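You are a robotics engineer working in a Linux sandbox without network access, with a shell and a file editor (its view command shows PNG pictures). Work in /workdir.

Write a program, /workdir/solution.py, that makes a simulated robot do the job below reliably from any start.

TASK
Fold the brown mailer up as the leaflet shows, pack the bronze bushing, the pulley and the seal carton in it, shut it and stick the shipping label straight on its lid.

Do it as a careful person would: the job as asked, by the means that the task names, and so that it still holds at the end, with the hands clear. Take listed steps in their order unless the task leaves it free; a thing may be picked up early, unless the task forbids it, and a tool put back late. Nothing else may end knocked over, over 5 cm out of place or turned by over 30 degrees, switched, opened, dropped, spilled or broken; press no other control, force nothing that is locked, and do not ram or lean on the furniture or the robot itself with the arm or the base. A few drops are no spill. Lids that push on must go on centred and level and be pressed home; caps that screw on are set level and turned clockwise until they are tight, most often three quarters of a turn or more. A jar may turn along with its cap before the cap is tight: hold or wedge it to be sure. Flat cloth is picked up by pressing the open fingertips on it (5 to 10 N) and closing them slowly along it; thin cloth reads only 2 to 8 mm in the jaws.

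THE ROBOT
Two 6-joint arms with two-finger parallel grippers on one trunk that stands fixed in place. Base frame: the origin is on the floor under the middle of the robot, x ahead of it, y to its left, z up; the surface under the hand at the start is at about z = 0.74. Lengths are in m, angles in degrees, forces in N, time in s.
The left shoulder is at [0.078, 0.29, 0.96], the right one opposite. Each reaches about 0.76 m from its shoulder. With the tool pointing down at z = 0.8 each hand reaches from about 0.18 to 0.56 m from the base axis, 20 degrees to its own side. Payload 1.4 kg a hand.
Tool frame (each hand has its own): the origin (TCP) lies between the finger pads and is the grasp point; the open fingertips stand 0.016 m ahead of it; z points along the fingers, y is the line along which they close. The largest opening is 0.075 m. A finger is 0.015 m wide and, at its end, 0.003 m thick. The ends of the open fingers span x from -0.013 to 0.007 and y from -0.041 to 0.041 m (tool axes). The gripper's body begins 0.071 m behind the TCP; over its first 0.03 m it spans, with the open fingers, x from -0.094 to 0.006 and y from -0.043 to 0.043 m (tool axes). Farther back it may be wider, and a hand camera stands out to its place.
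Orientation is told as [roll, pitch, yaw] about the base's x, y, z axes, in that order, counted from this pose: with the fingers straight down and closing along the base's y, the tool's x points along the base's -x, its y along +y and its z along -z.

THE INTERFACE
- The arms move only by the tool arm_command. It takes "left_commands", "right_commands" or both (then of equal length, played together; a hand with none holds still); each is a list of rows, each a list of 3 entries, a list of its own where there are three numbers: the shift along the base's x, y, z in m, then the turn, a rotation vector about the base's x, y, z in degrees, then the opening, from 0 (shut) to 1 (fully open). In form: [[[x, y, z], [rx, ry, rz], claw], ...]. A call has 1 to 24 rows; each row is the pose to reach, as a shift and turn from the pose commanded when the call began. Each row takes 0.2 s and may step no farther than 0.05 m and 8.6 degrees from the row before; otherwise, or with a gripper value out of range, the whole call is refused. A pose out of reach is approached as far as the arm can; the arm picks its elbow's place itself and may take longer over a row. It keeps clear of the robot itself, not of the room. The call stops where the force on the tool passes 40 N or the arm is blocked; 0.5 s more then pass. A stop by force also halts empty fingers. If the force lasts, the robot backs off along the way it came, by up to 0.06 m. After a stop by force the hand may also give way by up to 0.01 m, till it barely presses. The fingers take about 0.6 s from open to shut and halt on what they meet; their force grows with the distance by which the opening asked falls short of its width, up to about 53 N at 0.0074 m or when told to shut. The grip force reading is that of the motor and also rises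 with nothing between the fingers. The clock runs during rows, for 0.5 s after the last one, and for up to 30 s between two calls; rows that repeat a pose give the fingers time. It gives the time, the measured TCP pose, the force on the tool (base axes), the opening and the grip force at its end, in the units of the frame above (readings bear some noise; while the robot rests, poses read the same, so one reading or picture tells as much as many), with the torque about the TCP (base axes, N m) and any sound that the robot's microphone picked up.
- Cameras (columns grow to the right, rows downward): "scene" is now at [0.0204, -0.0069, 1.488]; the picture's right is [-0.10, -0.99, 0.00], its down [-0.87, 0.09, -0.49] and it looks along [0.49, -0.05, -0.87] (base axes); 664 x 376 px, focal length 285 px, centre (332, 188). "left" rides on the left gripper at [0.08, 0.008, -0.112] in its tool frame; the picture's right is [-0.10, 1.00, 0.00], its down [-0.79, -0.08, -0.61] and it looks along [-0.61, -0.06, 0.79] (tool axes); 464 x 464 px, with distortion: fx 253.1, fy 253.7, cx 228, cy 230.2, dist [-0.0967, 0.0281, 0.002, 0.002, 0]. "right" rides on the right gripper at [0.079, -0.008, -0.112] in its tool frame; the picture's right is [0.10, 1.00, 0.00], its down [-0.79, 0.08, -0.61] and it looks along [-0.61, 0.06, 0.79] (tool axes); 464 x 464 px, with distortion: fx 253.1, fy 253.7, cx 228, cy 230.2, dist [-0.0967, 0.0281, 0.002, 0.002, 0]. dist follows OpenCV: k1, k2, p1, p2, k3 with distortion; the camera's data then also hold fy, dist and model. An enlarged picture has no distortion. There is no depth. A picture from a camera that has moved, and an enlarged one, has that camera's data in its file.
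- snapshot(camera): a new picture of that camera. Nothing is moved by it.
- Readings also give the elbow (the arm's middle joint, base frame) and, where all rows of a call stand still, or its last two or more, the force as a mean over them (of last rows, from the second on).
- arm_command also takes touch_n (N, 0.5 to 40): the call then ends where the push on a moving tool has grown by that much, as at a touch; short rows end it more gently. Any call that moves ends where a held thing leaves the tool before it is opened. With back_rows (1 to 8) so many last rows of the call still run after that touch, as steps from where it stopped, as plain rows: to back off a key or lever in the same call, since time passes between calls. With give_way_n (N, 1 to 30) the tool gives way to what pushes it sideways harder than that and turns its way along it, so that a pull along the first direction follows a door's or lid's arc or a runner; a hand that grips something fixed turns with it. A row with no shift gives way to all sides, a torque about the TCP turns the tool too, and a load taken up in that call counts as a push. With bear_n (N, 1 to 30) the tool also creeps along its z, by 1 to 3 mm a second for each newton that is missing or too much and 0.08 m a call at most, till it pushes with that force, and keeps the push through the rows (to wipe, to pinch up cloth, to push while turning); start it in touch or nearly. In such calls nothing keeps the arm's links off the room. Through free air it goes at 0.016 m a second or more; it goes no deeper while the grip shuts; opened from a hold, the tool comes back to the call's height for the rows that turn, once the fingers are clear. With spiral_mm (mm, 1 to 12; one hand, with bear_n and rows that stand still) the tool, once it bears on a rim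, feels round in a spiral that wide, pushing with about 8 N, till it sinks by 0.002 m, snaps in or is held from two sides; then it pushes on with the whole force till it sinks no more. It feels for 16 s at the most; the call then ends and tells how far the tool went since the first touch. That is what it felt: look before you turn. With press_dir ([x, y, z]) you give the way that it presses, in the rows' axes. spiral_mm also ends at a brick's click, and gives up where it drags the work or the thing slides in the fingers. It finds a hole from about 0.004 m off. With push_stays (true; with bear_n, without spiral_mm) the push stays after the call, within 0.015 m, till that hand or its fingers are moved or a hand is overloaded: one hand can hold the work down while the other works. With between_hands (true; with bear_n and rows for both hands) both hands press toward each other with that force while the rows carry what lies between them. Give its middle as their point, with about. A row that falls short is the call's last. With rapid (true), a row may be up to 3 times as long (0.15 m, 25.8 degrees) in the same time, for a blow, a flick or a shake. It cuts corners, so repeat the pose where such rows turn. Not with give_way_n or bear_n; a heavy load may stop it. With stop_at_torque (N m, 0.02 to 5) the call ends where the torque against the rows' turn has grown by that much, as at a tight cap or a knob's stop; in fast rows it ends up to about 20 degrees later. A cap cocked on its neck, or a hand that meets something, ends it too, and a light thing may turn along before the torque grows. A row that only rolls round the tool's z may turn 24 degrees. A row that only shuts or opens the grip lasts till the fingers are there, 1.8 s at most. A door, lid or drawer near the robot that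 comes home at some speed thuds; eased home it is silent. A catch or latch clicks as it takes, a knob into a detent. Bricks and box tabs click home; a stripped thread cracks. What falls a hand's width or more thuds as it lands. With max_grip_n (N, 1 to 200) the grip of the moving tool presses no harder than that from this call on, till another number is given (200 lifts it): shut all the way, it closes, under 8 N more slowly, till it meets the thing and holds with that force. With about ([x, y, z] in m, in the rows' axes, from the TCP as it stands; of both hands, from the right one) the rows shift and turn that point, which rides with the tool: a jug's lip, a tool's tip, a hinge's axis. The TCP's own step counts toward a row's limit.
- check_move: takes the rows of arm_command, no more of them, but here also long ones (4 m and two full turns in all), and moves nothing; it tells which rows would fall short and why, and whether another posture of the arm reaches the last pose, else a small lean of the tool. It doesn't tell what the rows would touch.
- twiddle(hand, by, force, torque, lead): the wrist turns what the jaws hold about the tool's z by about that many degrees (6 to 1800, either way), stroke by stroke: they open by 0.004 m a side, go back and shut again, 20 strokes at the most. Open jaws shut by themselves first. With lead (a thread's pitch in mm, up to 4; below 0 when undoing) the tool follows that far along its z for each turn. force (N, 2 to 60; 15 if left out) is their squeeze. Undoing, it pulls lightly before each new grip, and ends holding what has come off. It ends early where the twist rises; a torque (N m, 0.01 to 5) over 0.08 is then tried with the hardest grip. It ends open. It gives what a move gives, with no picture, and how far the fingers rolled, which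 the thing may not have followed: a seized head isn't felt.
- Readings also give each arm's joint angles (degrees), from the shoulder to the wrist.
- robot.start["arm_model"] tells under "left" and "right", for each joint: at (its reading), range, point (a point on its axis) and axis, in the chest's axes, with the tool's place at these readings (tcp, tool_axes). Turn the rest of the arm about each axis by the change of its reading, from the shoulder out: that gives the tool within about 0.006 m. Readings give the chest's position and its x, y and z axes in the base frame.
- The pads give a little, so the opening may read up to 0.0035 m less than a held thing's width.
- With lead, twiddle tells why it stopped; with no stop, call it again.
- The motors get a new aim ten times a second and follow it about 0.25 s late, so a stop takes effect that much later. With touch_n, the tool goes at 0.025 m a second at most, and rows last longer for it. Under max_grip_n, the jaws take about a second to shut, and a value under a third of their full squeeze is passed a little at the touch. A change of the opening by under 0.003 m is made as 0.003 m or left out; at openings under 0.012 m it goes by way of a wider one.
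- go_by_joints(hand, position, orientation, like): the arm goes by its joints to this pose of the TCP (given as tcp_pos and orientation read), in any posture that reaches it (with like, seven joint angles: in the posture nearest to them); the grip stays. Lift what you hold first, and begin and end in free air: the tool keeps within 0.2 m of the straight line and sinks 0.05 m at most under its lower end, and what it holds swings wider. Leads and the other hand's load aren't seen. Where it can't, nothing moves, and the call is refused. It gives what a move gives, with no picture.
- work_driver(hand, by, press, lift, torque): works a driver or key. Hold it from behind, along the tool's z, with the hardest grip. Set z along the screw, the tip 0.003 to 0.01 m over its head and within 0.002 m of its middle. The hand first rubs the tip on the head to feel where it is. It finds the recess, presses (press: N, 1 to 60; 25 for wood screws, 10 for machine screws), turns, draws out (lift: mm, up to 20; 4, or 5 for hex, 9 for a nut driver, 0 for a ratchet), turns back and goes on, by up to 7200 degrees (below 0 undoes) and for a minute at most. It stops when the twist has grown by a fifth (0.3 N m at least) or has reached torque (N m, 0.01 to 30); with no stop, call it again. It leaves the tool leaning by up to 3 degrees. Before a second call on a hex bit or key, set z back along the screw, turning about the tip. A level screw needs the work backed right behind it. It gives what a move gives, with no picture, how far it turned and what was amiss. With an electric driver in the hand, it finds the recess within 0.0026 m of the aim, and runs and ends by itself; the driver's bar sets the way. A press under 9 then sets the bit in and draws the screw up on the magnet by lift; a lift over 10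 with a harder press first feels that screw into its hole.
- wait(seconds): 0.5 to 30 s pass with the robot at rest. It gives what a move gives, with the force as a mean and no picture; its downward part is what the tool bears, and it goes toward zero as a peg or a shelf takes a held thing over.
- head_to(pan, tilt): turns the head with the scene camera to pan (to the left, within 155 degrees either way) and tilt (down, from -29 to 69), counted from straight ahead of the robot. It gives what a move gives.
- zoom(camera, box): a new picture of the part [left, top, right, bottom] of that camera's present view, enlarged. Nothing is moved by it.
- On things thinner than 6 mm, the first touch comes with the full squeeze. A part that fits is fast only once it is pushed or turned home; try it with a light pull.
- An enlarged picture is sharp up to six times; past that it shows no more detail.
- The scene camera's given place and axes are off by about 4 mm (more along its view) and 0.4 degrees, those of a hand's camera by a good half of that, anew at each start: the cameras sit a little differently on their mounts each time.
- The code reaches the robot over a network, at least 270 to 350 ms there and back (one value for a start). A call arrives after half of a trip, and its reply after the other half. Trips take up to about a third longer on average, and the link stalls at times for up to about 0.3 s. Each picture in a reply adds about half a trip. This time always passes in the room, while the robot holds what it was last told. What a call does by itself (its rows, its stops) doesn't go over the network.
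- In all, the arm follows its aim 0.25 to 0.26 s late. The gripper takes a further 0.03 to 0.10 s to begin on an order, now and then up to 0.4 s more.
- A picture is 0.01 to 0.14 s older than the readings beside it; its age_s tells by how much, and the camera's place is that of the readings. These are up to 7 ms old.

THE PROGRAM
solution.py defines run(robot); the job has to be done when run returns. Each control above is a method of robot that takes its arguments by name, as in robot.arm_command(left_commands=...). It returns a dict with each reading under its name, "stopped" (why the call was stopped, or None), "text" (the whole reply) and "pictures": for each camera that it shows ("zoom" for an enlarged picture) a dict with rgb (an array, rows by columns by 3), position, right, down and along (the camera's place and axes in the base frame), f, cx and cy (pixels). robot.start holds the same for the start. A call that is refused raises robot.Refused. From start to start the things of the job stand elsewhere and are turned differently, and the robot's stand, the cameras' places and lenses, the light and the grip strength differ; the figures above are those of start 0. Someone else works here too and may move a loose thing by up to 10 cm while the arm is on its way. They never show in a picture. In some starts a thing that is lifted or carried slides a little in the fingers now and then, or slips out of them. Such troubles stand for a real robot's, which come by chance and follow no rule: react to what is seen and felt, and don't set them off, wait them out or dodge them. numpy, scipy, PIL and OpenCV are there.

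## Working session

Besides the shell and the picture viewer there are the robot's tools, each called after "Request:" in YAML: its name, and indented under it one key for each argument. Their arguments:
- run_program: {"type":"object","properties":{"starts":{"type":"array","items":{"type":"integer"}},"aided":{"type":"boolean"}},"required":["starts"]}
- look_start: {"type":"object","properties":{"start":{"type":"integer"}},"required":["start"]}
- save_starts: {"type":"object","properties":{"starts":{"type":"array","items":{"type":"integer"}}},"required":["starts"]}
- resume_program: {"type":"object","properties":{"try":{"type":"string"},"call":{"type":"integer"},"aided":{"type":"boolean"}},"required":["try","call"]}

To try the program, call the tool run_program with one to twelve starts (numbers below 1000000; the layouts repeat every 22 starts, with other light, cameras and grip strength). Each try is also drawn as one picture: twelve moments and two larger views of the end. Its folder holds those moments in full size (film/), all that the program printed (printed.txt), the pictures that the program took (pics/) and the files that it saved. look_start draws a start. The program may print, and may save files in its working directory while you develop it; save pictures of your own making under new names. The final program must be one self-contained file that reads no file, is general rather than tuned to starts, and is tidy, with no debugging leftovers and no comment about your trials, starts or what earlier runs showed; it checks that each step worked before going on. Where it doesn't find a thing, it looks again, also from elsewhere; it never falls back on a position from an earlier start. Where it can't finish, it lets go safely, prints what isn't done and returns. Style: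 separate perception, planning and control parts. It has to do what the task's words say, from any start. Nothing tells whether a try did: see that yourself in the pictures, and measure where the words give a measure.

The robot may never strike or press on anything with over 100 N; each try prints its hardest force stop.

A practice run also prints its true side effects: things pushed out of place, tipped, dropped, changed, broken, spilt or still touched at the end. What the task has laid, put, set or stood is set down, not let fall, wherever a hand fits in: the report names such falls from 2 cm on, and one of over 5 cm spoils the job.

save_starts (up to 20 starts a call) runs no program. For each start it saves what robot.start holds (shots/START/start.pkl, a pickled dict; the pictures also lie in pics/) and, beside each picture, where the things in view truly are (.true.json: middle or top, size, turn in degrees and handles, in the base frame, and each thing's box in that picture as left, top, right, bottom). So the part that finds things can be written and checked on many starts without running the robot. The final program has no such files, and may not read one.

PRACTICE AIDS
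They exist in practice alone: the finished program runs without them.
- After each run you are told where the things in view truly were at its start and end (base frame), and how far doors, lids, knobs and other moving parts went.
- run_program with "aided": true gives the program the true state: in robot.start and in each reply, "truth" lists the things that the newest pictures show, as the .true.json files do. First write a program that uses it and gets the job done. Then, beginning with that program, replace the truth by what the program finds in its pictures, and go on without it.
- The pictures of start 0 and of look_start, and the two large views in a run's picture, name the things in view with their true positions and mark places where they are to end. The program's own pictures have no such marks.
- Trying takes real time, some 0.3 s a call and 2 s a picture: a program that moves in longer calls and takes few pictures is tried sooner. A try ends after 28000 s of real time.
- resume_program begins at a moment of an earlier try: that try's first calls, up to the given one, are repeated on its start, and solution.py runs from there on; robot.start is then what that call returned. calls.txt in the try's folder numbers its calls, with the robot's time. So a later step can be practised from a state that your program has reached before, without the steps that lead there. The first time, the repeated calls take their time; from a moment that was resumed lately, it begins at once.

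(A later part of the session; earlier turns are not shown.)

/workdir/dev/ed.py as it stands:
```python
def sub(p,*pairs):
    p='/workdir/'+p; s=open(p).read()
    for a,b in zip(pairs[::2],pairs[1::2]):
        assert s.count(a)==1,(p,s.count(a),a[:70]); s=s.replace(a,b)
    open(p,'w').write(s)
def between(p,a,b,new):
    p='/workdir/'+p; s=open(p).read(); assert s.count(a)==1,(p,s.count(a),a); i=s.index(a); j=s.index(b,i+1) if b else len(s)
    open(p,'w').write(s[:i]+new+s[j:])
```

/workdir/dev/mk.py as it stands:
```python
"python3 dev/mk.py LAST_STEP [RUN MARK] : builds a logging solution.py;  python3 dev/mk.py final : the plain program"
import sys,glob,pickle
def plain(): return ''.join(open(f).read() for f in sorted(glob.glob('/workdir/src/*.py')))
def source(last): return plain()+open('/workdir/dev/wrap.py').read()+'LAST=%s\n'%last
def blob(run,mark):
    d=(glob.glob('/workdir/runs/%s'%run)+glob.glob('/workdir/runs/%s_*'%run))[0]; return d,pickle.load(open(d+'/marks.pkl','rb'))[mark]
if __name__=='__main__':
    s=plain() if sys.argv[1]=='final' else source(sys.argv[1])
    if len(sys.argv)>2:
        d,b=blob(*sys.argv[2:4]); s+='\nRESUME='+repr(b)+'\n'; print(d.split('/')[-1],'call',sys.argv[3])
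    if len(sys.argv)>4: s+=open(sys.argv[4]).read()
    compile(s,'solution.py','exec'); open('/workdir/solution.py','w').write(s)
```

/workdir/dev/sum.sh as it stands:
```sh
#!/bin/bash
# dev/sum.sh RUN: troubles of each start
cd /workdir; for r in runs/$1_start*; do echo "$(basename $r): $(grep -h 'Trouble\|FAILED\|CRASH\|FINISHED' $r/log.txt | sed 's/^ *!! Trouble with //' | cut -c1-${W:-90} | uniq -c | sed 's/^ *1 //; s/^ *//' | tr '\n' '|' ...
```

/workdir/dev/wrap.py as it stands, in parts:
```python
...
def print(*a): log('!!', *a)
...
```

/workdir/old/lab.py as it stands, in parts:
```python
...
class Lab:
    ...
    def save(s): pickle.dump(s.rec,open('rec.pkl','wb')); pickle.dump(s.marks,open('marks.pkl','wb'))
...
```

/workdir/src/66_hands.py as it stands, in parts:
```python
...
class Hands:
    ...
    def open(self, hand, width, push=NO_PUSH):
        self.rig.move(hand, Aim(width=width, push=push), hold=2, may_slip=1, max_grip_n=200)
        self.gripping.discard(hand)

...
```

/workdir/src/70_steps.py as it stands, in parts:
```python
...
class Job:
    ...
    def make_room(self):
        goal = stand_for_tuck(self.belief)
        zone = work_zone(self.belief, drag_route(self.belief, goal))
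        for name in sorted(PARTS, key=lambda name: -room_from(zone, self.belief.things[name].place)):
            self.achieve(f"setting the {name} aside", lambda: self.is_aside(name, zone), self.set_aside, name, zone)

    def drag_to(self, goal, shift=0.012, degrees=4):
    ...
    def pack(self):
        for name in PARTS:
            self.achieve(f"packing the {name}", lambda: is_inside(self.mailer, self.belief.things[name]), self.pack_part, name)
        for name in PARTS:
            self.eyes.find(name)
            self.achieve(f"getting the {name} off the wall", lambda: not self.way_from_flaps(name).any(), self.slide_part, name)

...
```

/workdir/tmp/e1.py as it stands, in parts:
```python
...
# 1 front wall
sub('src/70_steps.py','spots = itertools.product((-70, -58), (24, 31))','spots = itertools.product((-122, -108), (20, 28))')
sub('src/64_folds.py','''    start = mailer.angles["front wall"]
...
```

View /workdir/tmp/a.png

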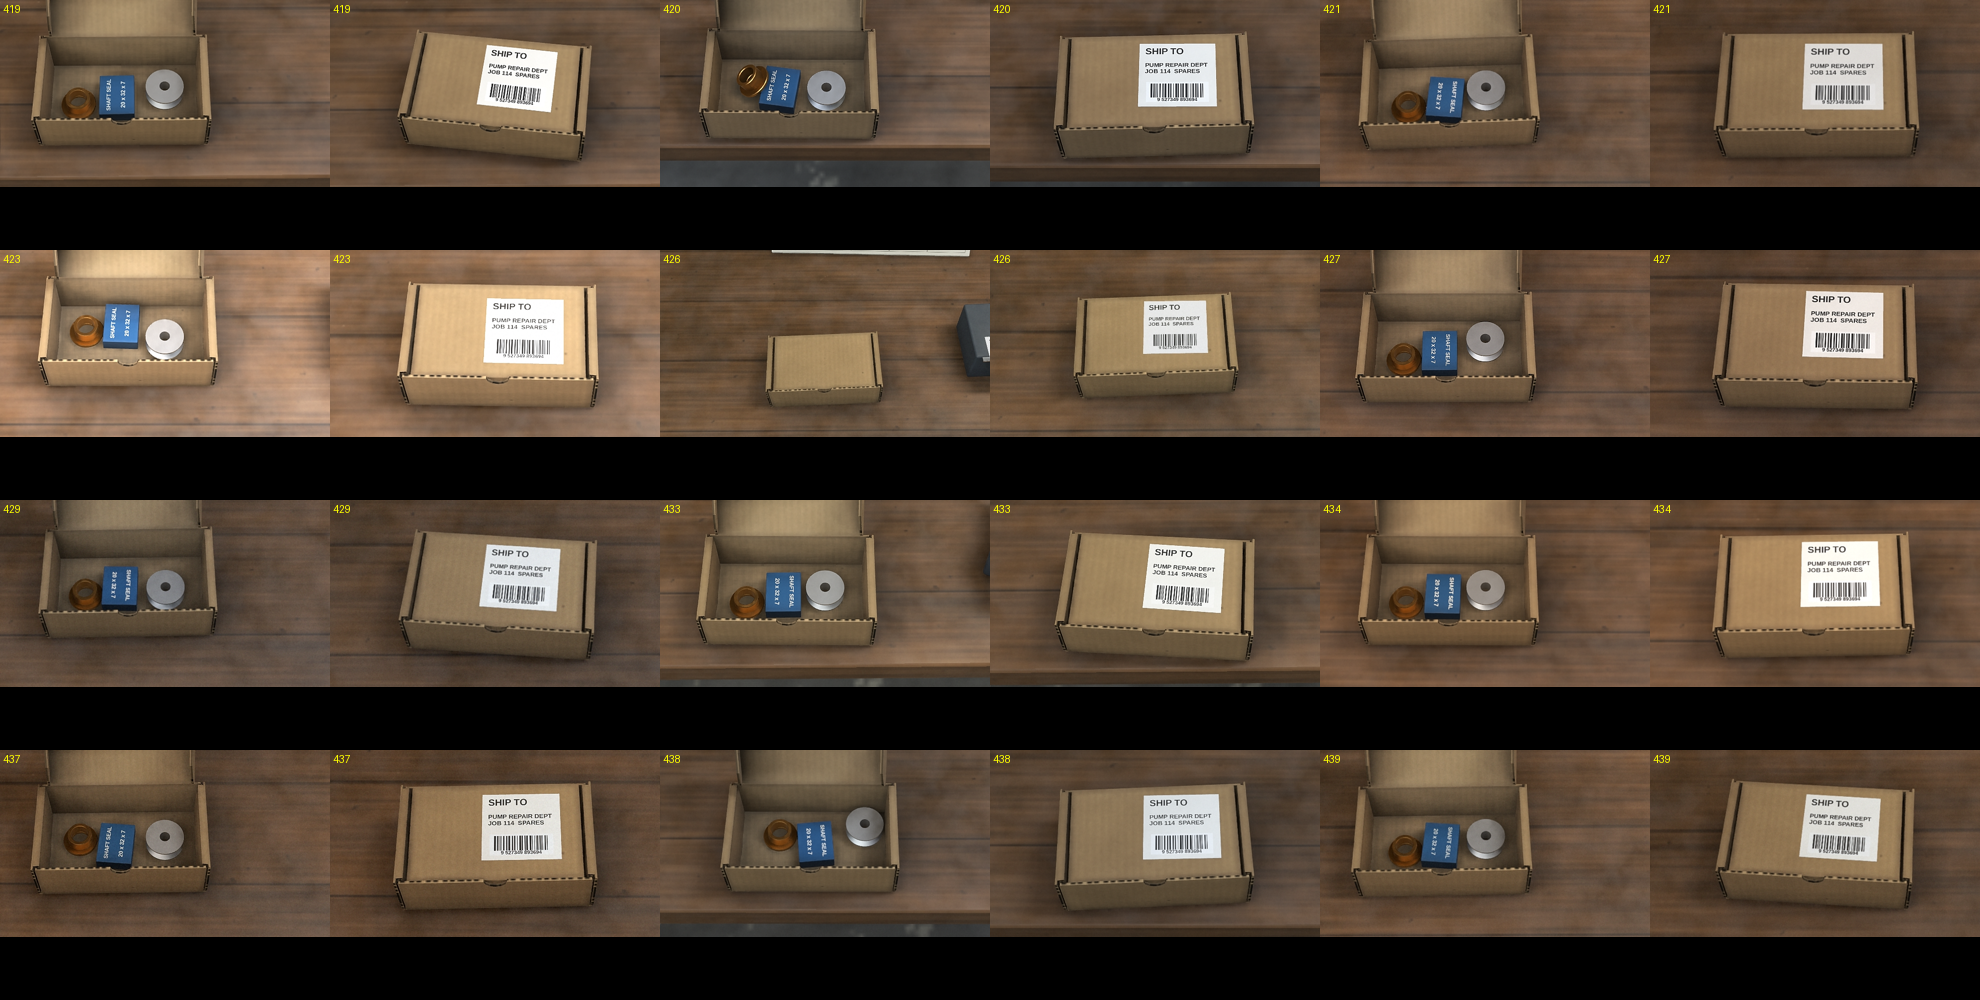

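```bash
cd /workdir && python3 - <<'E'
import glob,os
from PIL import Image,ImageDraw
def fs(d): return sorted(glob.glob('/workdir/runs/%s/pics/*.png'%d),key=lambda f:int(os.path.basename(f).split('_')[0]))
a=fs('122_start420'); print(' '.join(os.path.basename(f)[:-4] for f in a[-52:]))
b=fs('122_start426'); print(' '.join(os.path.basename(f)[:-4] for f in b[-22:]))
la=[i for i,f in enumerate(a) if f.endswith('_left.png')][-4:]
lb=[i for i,f in enumerate(b) if f.endswith('_left.png')][-1]
sel=[a[i-1] for i in la]+[a[i] for i in la]+a[la[-1]+1:la[-1]+4]+[b[lb+4]]
W,H=420,420
m=Image.new('RGB',(W*4,H*3))
for k,f in enumerate(sel):
    im=Image.open(f).convert('RGB'); im.thumbnail((W,H)); ImageDraw.Draw(im).text((3,3),f.split('start')[-1],fill='yellow'); m.paste(im,(k%4*W,k//4*H))
m.save('tmp/a.png')
E
```

```text
658_zoom 675_zoom 677_zoom 683_zoom 704_zoom 706_zoom 712_zoom 731_zoom 733_zoom 739_zoom 759_zoom 760_zoom 762_left 772_zoom 782_zoom 783_zoom 784_zoom 786_left 796_zoom 807_zoom 808_zoom 809_zoom 813_left 831_zoom 832_zoom 834_left 857_zoom 858_zoom 861_left 884_zoom 885_zoom 887_left 906_zoom 907_zoom 909_left 921_zoom 930_zoom 931_zoom 932_zoom 933_zoom 934_zoom 938_zoom 973_zoom 974_zoom 977_right 992_zoom 993_zoom 995_zoom 1010_zoom 1012_zoom 1032_zoom 1033_zoom
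879_left 893_zoom 902_zoom 903_zoom 904_zoom 905_zoom 906_zoom 910_zoom 945_zoom 946_zoom 947_zoom 948_zoom 951_right 964_zoom 965_zoom 967_zoom 984_zoom 987_zoom 1007_zoom 1008_zoom 1009_zoom 1010_zoom
```

View /workdir/tmp/a.png

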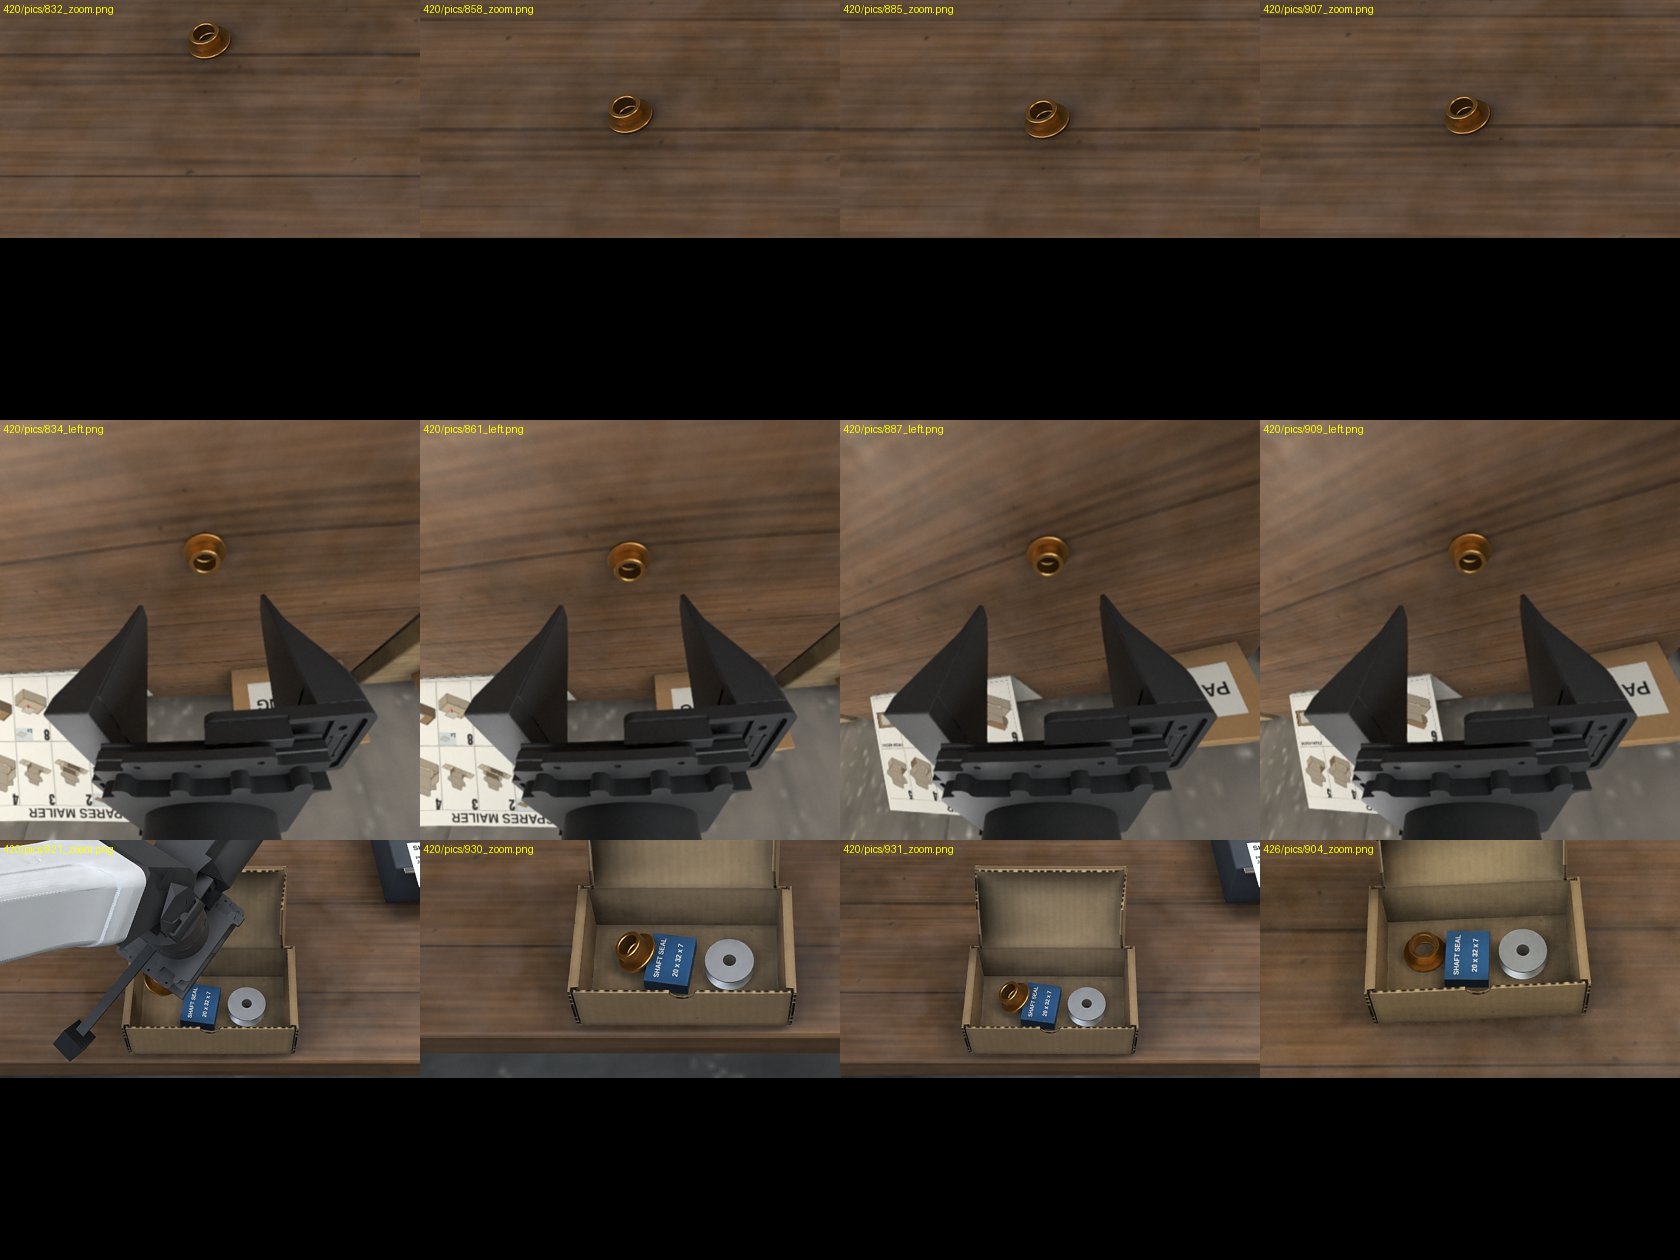

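```bash
cd /workdir && grep -n "bushing is not square" runs/1{15,18,19,20}_start*/log.txt | cut -c1-150; cat dev/tr.sh; for r in "120 227" "120 230"; do set -- $r; grep -B6 -A4 "bushing is not square" runs/$1_start$2/log.txt | cut -c1-170; done
```

```text
runs/115_start102/log.txt:21:!! Trouble with setting the bronze bushing aside: the bronze bushing is not square in the grip
runs/115_start21/log.txt:21:!! Trouble with setting the bronze bushing aside: the bronze bushing is not square in the grip
runs/118_start21/log.txt:21:!! Trouble with setting the bronze bushing aside: the bronze bushing is not square in the grip
runs/120_start227/log.txt:28:!! Trouble with setting the bronze bushing aside: the bronze bushing is not square in the grip
runs/120_start230/log.txt:167:!! Trouble with packing the bronze bushing: the bronze bushing is not square in the grip
#!/bin/bash
# dev/tr.sh RUN START FROM TO: trace
cd /workdir; awk -F'#' -v a=$3 -v b=$4 '$2+0>=a && $2+0<=b' runs/$1_start$2/trace.txt | cut -c1-${W:-170}
#96 look p30 1s (376,-55,-75) d(0,-2,-0)  
#96 > setting the bronze bushing aside
  #97 spot bronze bushing p31 (507,298,-100) q0.92 true (508,300,749,-97) tilt 0
  carry lean 0 cost 0.0
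  carry take lean 0 put tilt 0 z [0.0, 0.0, -1.0] x [-1.0, -0.1, 0.0]
  #100 hand bronze bushing p32 (509,302,31) q0.70 true (508,300,749,-97) tilt 0
!! Trouble with setting the bronze bushing aside: the bronze bushing is not square in the grip
#118 look p33 1s (376,-55,-75) d(0,-2,-0)  
#118 > setting the bronze bushing aside
  #119 spot bronze bushing p34 (550,340,-87) q0.97 true (551,342,749,-102) tilt 0
  carry lean 0 cost 0.0
#755 look p117 3s (412,33,-90) d(2,-1,1)  
#755 > packing the bronze bushing
  #756 spot bronze bushing p118 (464,485,-42) q0.92 true (465,484,749,74) tilt 0
  carry lean 0 cost 1.1
  carry take lean 0 put tilt 6 z [0.08, 0.08, -0.99] x [-0.9, 0.3, -0.0]
  #758 hand bronze bushing p119 (465,487,32) q0.72 true (465,484,749,74) tilt 0
!! Trouble with packing the bronze bushing: the bronze bushing is not square in the grip
#776 look p120 2s (412,33,-90) d(2,-1,1)  
#776 > packing the bronze bushing
  #777 spot bronze bushing p121 (507,439,-88) q0.96 true (508,439,749,85) tilt 0
  carry lean 0 cost 1.1
```

```bash
cd /workdir && cp solution.py old/final_122.py && python3 dev/mk.py 6
```

```text
(no output)
```

Request:
run_program:
  starts: [420,438]
  aided: true

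```text
start 420: the program ran to its end; ended at 1838 s after 773 calls; force stops 1, the hardest at 40 N; side effects: none; picture: runs/123_start420/film.png
truly, at the start (base frame, m): brown mailer middle [0.478, 0.126, 0.741], turned -74.0 degrees; bronze bushing middle [0.454, 0.378, 0.749], turned 12.0 degrees; brown mailer inside top [0.482, 0.127, 0.743], turned -74.0 degrees; pulley middle [0.49, 0.513, 0.748], turned -51.0 degrees; seal carton middle [0.612, 0.481, 0.748], turned -83.0 degrees; shipping label middle [0.601, -0.25, 0.815], turned -85.0 degrees; brown mailer left inner wall middle [0.424, 0.312, 0.741], turned to -0.0 degrees (shut 90.0, open 0.0); brown mailer left wall top middle [0.434, 0.279, 0.741], turned to -0.0 degrees (shut 90.0, open 0.0); brown mailer left front ear middle [0.368, 0.211, 0.741], turned to -0.0 degrees (shut 90.0, open 0.0); brown mailer left outer wall middle [0.443, 0.246, 0.741], turned to -0.0 degrees (shut 90.0, open 0.0); brown mailer right front ear middle [0.431, -0.005, 0.741], turned to -0.0 degrees (shut 90.0, open 0.0); brown mailer front wall middle [0.399, 0.103, 0.741], turned to 0.0 degrees (shut 90.0, open 0.0); brown mailer left back ear middle [0.525, 0.257, 0.741], turned to 0.0 degrees (shut 90.0, open 0.0); brown mailer right outer wall middle [0.513, 0.006, 0.741], turned to -0.0 degrees (shut 90.0, open 0.0); brown mailer right wall top middle [0.523, -0.028, 0.741], turned to -0.0 degrees (shut 90.0, open 0.0); brown mailer right inner wall middle [0.532, -0.06, 0.741], turned to -0.0 degrees (shut 90.0, open 0.0)
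truly, at the end (base frame, m): brown mailer middle [0.434, 0.031, 0.741], turned -89.0 degrees; bronze bushing middle [0.446, 0.08, 0.752], turned 10.0 degrees; brown mailer inside top [0.438, 0.031, 0.743], turned -89.0 degrees; pulley middle [0.437, -0.011, 0.751], turned 39.0 degrees; seal carton middle [0.435, 0.041, 0.751], turned -9.0 degrees; shipping label middle [0.601, -0.25, 0.815], turned -85.0 degrees; brown mailer left wall top middle [0.432, 0.121, 0.805], turned to 80.9 degrees (shut 90.0, open 0.0)
truly, parts that move: brown mailer left inner wall turns from 90 (shut) to 0 (open) degrees: -0 at the start, -0 to 107.4 on the way, 98.4 at the end; brown mailer left wall top turns from 90 (shut) to 0 (open) degrees: -0 at the start, -0.5 to 98.2 on the way, 80.9 at the end; brown mailer left front ear turns from 90 (shut) to 0 (open) degrees: -0 at the start, -77.8 to 172 on the way, 89.5 at the end; brown mailer left outer wall turns from 90 (shut) to 0 (open) degrees: -0 at the start, -0.4 to 90.6 on the way, 89.6 at the end; brown mailer right front ear turns from 90 (shut) to 0 (open) degrees: -0 at the start, -77.8 to 172 on the way, 89.5 at the end; brown mailer front wall turns from 90 (shut) to 0 (open) degrees: 0 at the start, 0 to 162.7 on the way, 90 at the end; brown mailer left back ear turns from 90 (shut) to 0 (open) degrees: 0 at the start, -61.1 to 172 on the way, 89.5 at the end; brown mailer right outer wall turns from 90 (shut) to 0 (open) degrees: -0 at the start, -0.1 to 90.6 on the way, 89.6 at the end

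start 438: the program ran to its end; ended at 2022 s after 877 calls; force stops 1, the hardest at 40 N; side effects: none; picture: runs/123_start438/film.png
truly, at the start (base frame, m): brown mailer middle [0.454, -0.016, 0.741], turned -51.0 degrees; bronze bushing middle [0.544, 0.217, 0.749], turned 82.0 degrees; brown mailer inside top [0.457, -0.014, 0.743], turned -51.0 degrees; pulley middle [0.548, 0.332, 0.748], turned -159.0 degrees; seal carton middle [0.429, 0.252, 0.748], turned 4.0 degrees; shipping label middle [0.476, -0.384, 0.815], turned -94.0 degrees; brown mailer front wall middle [0.389, -0.068, 0.741], turned to 0.0 degrees (shut 90.0, open 0.0); brown mailer left front ear middle [0.32, 0.02, 0.741], turned to -0.0 degrees (shut 90.0, open 0.0); brown mailer right front ear middle [0.46, -0.155, 0.741], turned to -0.0 degrees (shut 90.0, open 0.0); brown mailer left outer wall middle [0.375, 0.081, 0.741], turned to -0.0 degrees (shut 90.0, open 0.0); brown mailer right outer wall middle [0.532, -0.114, 0.741], turned to -0.0 degrees (shut 90.0, open 0.0); brown mailer left wall top middle [0.354, 0.108, 0.741], turned to -0.0 degrees (shut 90.0, open 0.0); brown mailer right wall top middle [0.554, -0.141, 0.741], turned to -0.0 degrees (shut 90.0, open 0.0); brown mailer left inner wall middle [0.332, 0.135, 0.741], turned to -0.0 degrees (shut 90.0, open 0.0); brown mailer back wall middle [0.518, 0.036, 0.741], turned to -0.0 degrees (shut 90.0, open 0.0); brown mailer right inner wall middle [0.575, -0.168, 0.741], turned to -0.0 degrees (shut 90.0, open 0.0)
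truly, at the end (base frame, m): brown mailer middle [0.41, 0.024, 0.741], turned -90.0 degrees; bronze bushing middle [0.422, 0.077, 0.752], turned 117.0 degrees; brown mailer inside top [0.414, 0.024, 0.743], turned -90.0 degrees; pulley middle [0.412, -0.016, 0.751], turned -39.0 degrees; seal carton middle [0.409, 0.037, 0.751], turned 176.0 degrees; shipping label middle [0.476, -0.384, 0.815], turned -94.0 degrees; label feeder middle [0.524, -0.388, 0.777], turned -94.0 degrees; brown mailer left wall top middle [0.41, 0.115, 0.805], turned to 80.8 degrees (shut 90.0, open 0.0)
truly, parts that move: brown mailer front wall turns from 90 (shut) to 0 (open) degrees: 0 at the start, 0 to 163.1 on the way, 89.9 at the end; brown mailer left front ear turns from 90 (shut) to 0 (open) degrees: -0 at the start, -78.8 to 172 on the way, 89.5 at the end; brown mailer right front ear turns from 90 (shut) to 0 (open) degrees: -0 at the start, -78.8 to 172 on the way, 89.5 at the end; brown mailer left outer wall turns from 90 (shut) to 0 (open) degrees: -0 at the start, -0.1 to 90.6 on the way, 89.6 at the end; brown mailer right outer wall turns from 90 (shut) to 0 (open) degrees: -0 at the start, -0.1 to 90.6 on the way, 89.6 at the end; brown mailer left wall top turns from 90 (shut) to 0 (open) degrees: -0 at the start, -0.4 to 98.2 on the way, 80.8 at the end; brown mailer right wall top turns from 90 (shut) to 0 (open) degrees: -0 at the start, -0.6 to 98.2 on the way, 80.6 at the end; brown mailer left inner wall turns from 90 (shut) to 0 (open) degrees: -0 at the start, -0 to 110.5 on the way, 98.5 at the end
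```

```bash
cd /workdir && cp old/final_122.py solution.py; bash dev/sum.sh 123 | cut -c1-500; for s in 420 438; do echo == $s; grep -E "bushing|!!" runs/123_start$s/log.txt | cut -c1-150 | head -30; done
```

```text
123_start420: the front wall: stopped in row 12 (left hand): the force on the tool passed its limit at 4|FINISHED|
123_start438: the front wall: stopped in row 12 (left hand): the force on the tool passed its limit at 4|packing the pulley: stopped in row 5 (left hand): the held thing left the tool; the comman|packing the bronze bushing: the bronze bushing is not square in the grip|FINISHED|
== 420
#48 spot bronze bushing p21 (454,378,10) q0.88 true (454,378,749,12) tilt 0
#72 > setting the bronze bushing aside
  #73 spot bronze bushing p27 (454,378,-72) q0.88 true (454,378,749,12) tilt 0
  #76 hand bronze bushing p28 (455,380,26) q0.78 true (454,378,749,12) tilt 0
  #97 spot bronze bushing p29 (524,414,-45) q0.92 true (524,415,749,12) tilt 0
!! Trouble with the front wall: stopped in row 12 (left hand): the force on the tool passed its limit at 40 N (the readings are from after the stop); 
#743 > packing the bronze bushing
  #744 spot bronze bushing p117 (523,414,52) q0.91 true (524,415,749,12) tilt 0
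  #747 hand bronze bushing p118 (525,417,-72) q0.76 true (524,415,749,12) tilt 0
  #769 spot bronze bushing p120 (446,80,-94) q0.74 true (446,80,752,10) tilt 0
#773 spot bronze bushing p124 (446,80,29) q0.74 true (446,80,752,10) tilt 0
== 438
#47 spot bronze bushing p21 (544,217,-91) q0.93 true (544,217,749,82) tilt 0
#77 > setting the bronze bushing aside
  #78 spot bronze bushing p31 (544,217,54) q0.93 true (544,217,749,82) tilt 0
  #81 hand bronze bushing p32 (546,219,43) q0.74 true (544,217,749,82) tilt 0
  #101 spot bronze bushing p33 (452,532,20) q0.97 true (453,533,749,133) tilt 0
!! Trouble with the front wall: stopped in row 12 (left hand): the force on the tool passed its limit at 40 N (the readings are from after the stop); 
!! Trouble with packing the pulley: stopped in row 5 (left hand): the held thing left the tool; the commanded pose is now the measured one
#827 > packing the bronze bushing
  #828 spot bronze bushing p135 (452,532,-75) q0.97 true (453,533,749,133) tilt 0
  #830 hand bronze bushing p136 (453,534,-62) q0.82 true (453,533,749,133) tilt 0
!! Trouble with packing the bronze bushing: the bronze bushing is not square in the grip
#848 > packing the bronze bushing
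  #849 spot bronze bushing p138 (395,491,45) q0.94 true (396,491,749,128) tilt 0
  #851 hand bronze bushing p139 (396,492,-3) q0.76 true (396,491,749,128) tilt 0
  #873 spot bronze bushing p141 (422,78,10) q0.74 true (422,77,752,117) tilt 0
#877 spot bronze bushing p145 (422,78,-89) q0.74 true (422,77,752,117) tilt 0
```

```bash
cd /workdir && for s in 420 438; do echo == $s; grep -B5 -A3 "Trouble with the front wall" runs/123_start$s/log.txt | cut -c1-150; n=$(grep -n -i "stop\|limit" runs/123_start$s/trace.txt | head -1 | cut -d: -f1); sed -n "$((n-4)),$((n+1))p" runs/123_start$s/trace.txt | cut -c1-210; done
```

```text
== 420
    #144 glance p39 1s (440,49,-60) d(-0,-0,-0)  
  #150 look p40 1s (440,49,-60) d(-0,-0,-0)  
  pinch left [ 40. -52.] z [0.34, 0.0, -0.94] tilt 52 cost 2.7
  #152 glance p41 1s (440,49,-60) d(-0,-0,-0)  
  #159 EXTRA {'stopped': 'stopped in row 12 (left hand): the force on the tool passed its limit at 40 N (the readings are from after the stop); the co
!! Trouble with the front wall: stopped in row 12 (left hand): the force on the tool passed its limit at 40 N (the readings are from after the stop); 
#169 look p42 1s (440,52,-60) d(0,-0,0) fw=26 
#169 > the back wall
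  #172 glance p43 1s (440,52,-60) d(0,-0,0)  
== 438
    #176 glance p51 2s (392,48,-59) d(1,-0,-0)  
  #182 look p52 1s (392,48,-59) d(0,0,-0)  
  pinch left [ 40. -52.] z [0.34, -0.0, -0.94] tilt 52 cost 2.6
  #184 glance p53 1s (392,48,-59) d(1,-0,-0)  
  #189 EXTRA {'stopped': 'stopped in row 12 (left hand): the force on the tool passed its limit at 40 N (the readings are from after the stop); the co
!! Trouble with the front wall: stopped in row 12 (left hand): the force on the tool passed its limit at 40 N (the readings are from after the stop); 
#198 look p54 1s (408,74,-60) d(1,1,0) fw=26 
#198 > the back wall
  #198 > dragging the blanksed: invalid option -- '4'
Usage: sed [OPTION]... {script-only-if-no-other-script} [input-file]...

  -n, --quiet, --silent
                 suppress automatic printing of pattern space
      --debug
                 annotate program execution
  -e script, --expression=script
                 add the script to the commands to be executed
  -f script-file, --file=script-file
                 add the contents of script-file to the commands to be executed
  --follow-symlinks
                 follow symlinks when processing in place
  -i[SUFFIX], --in-place[=SUFFIX]
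                 edit files in place (makes backup if SUFFIX supplied)
  -l N, --line-length=N
                 specify the desired line-wrap length for the 'l' command
  --posix
                 disable all GNU extensions.
  -E, -r, --regexp-extended
                 use extended regular expressions in the script
                 (for portability use POSIX -E).
  -s, --separate
                 consider files as separate rather than as a single,
                 continuous long stream.
      --sandbox
                 operate in sandbox mode (disable e/r/w commands).
  -u, --unbuffered
                 load minimal amounts of data from the input files and flush
                 the output buffers more often
  -z, --null-data
                 separate lines by NUL characters
      --help     display this help and exit
      --version  output version information and exit

If no -e, --expression, -f, or --file option is given, then the first
non-option argument is taken as the sed script to interpret.  All
remaining arguments are names of input files; if no input files are
specified, then the standard input is read.

GNU sed home page: <https://www.gnu.org/software/sed/>.
General help using GNU software: <https://www.gnu.org/gethelp/>.
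sed: invalid option -- '4'
Usage: sed [OPTION]... {script-only-if-no-other-script} [input-file]...

  -n, --quiet, --silent
                 suppress automatic printing of pattern space
      --debug
                 annotate program execution
  -e script, --expression=script
                 add the script to the commands to be executed
  -f script-file, --file=script-file
                 add the contents of script-file to the commands to be executed
  --follow-symlinks
                 follow symlinks when processing in place
  -i[SUFFIX], --in-place[=SUFFIX]
                 edit files in place (makes backup if SUFFIX supplied)
  -l N, --line-length=N
                 specify the desired line-wrap length for the 'l' command
  --posix
                 disable all GNU extensions.
  -E, -r, --regexp-extended
                 use extended regular expressions in the script
                 (for portability use POSIX -E).
  -s, --separate
                 consider files as separate rather than as a single,
                 continuous long stream.
      --sandbox
                 operate in sandbox mode (disable e/r/w commands).
  -u, --unbuffered
                 load minimal amounts of data from the input files and flush
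                 the output buffers more often
  -z, --null-data
                 separate lines by NUL characters
      --help     display this help and exit
      --version  output version information and exit

If no -e, --expression, -f, or --file option is given, then the first
non-option argument is taken as the sed script to interpret.  All
remaining arguments are names of input files; if no input files are
specified, then the standard input is read.

GNU sed home page: <https://www.gnu.org/software/sed/>.
General help using GNU software: <https://www.gnu.org/gethelp/>.
```

```bash
cd /workdir && W=200 bash dev/tr.sh 123 420 154 160; echo; W=200 bash dev/tr.sh 123 438 186 190
```

```text
#154 l [42 -82 7] lag[-2 -1 0] F[-4 0 2] w75  
#155 l [41 -83 7] lag[-1 -0 -1] F[-2 -0 1] w75  
#156 l [39 -83 6] lag[1 0 1] F[-1 -1 1] w75  
#157 l [39 -83 0] lag[1 -0 1] F[1 -3 25] w75  
#158 l [39 -81 1] lag[1 -2 0] F[1 -3 27] w71  
#159 l [41 -69 30] lag[0 0 0] F[4 3 2] w60 (442,50,-60) fw=57
#160 l [41 -72 37] lag[-0 3 -7] F[-1 -1 1] w75 (443,51,-60) fw=26

#186 l [39 -83 6] lag[1 0 1] F[-3 -0 2] w75  
#187 l [37 -80 2] lag[3 -3 -1] F[0 -3 26] w75  
#188 l [36 -79 2] lag[4 -4 -1] F[-1 -3 25] w72  
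#189 l [40 -67 32] lag[0 0 0] F[1 1 3] w60 (394,49,-59) fw=58
#190 l [41 -70 38] lag[-1 4 -7] F[2 1 3] w74  fw=26
```

```bash
cd /workdir && python3 - <<'E'
import sys
sys.path.insert(0,'dev')
from ed import sub
sub('src/70_steps.py','''self.set_aside, name, zone)
''','''self.set_aside, name, zone, tries=9)
''','''self.pack_part, name)
''','''self.pack_part, name, tries=9)
''')
E
python3 dev/mk.py final && diff old/final_122.py solution.py | cut -c1-170; python3 -B -c "import solution; print('imports')"
```

```text
2859c2859
<             self.achieve(f"setting the {name} aside", lambda: self.is_aside(name, zone), self.set_aside, name, zone)
---
>             self.achieve(f"setting the {name} aside", lambda: self.is_aside(name, zone), self.set_aside, name, zone, tries=9)
3194c3194
<             self.achieve(f"packing the {name}", lambda: is_inside(self.mailer, self.belief.things[name]), self.pack_part, name)
---
>             self.achieve(f"packing the {name}", lambda: is_inside(self.mailer, self.belief.things[name]), self.pack_part, name, tries=9)
imports
```

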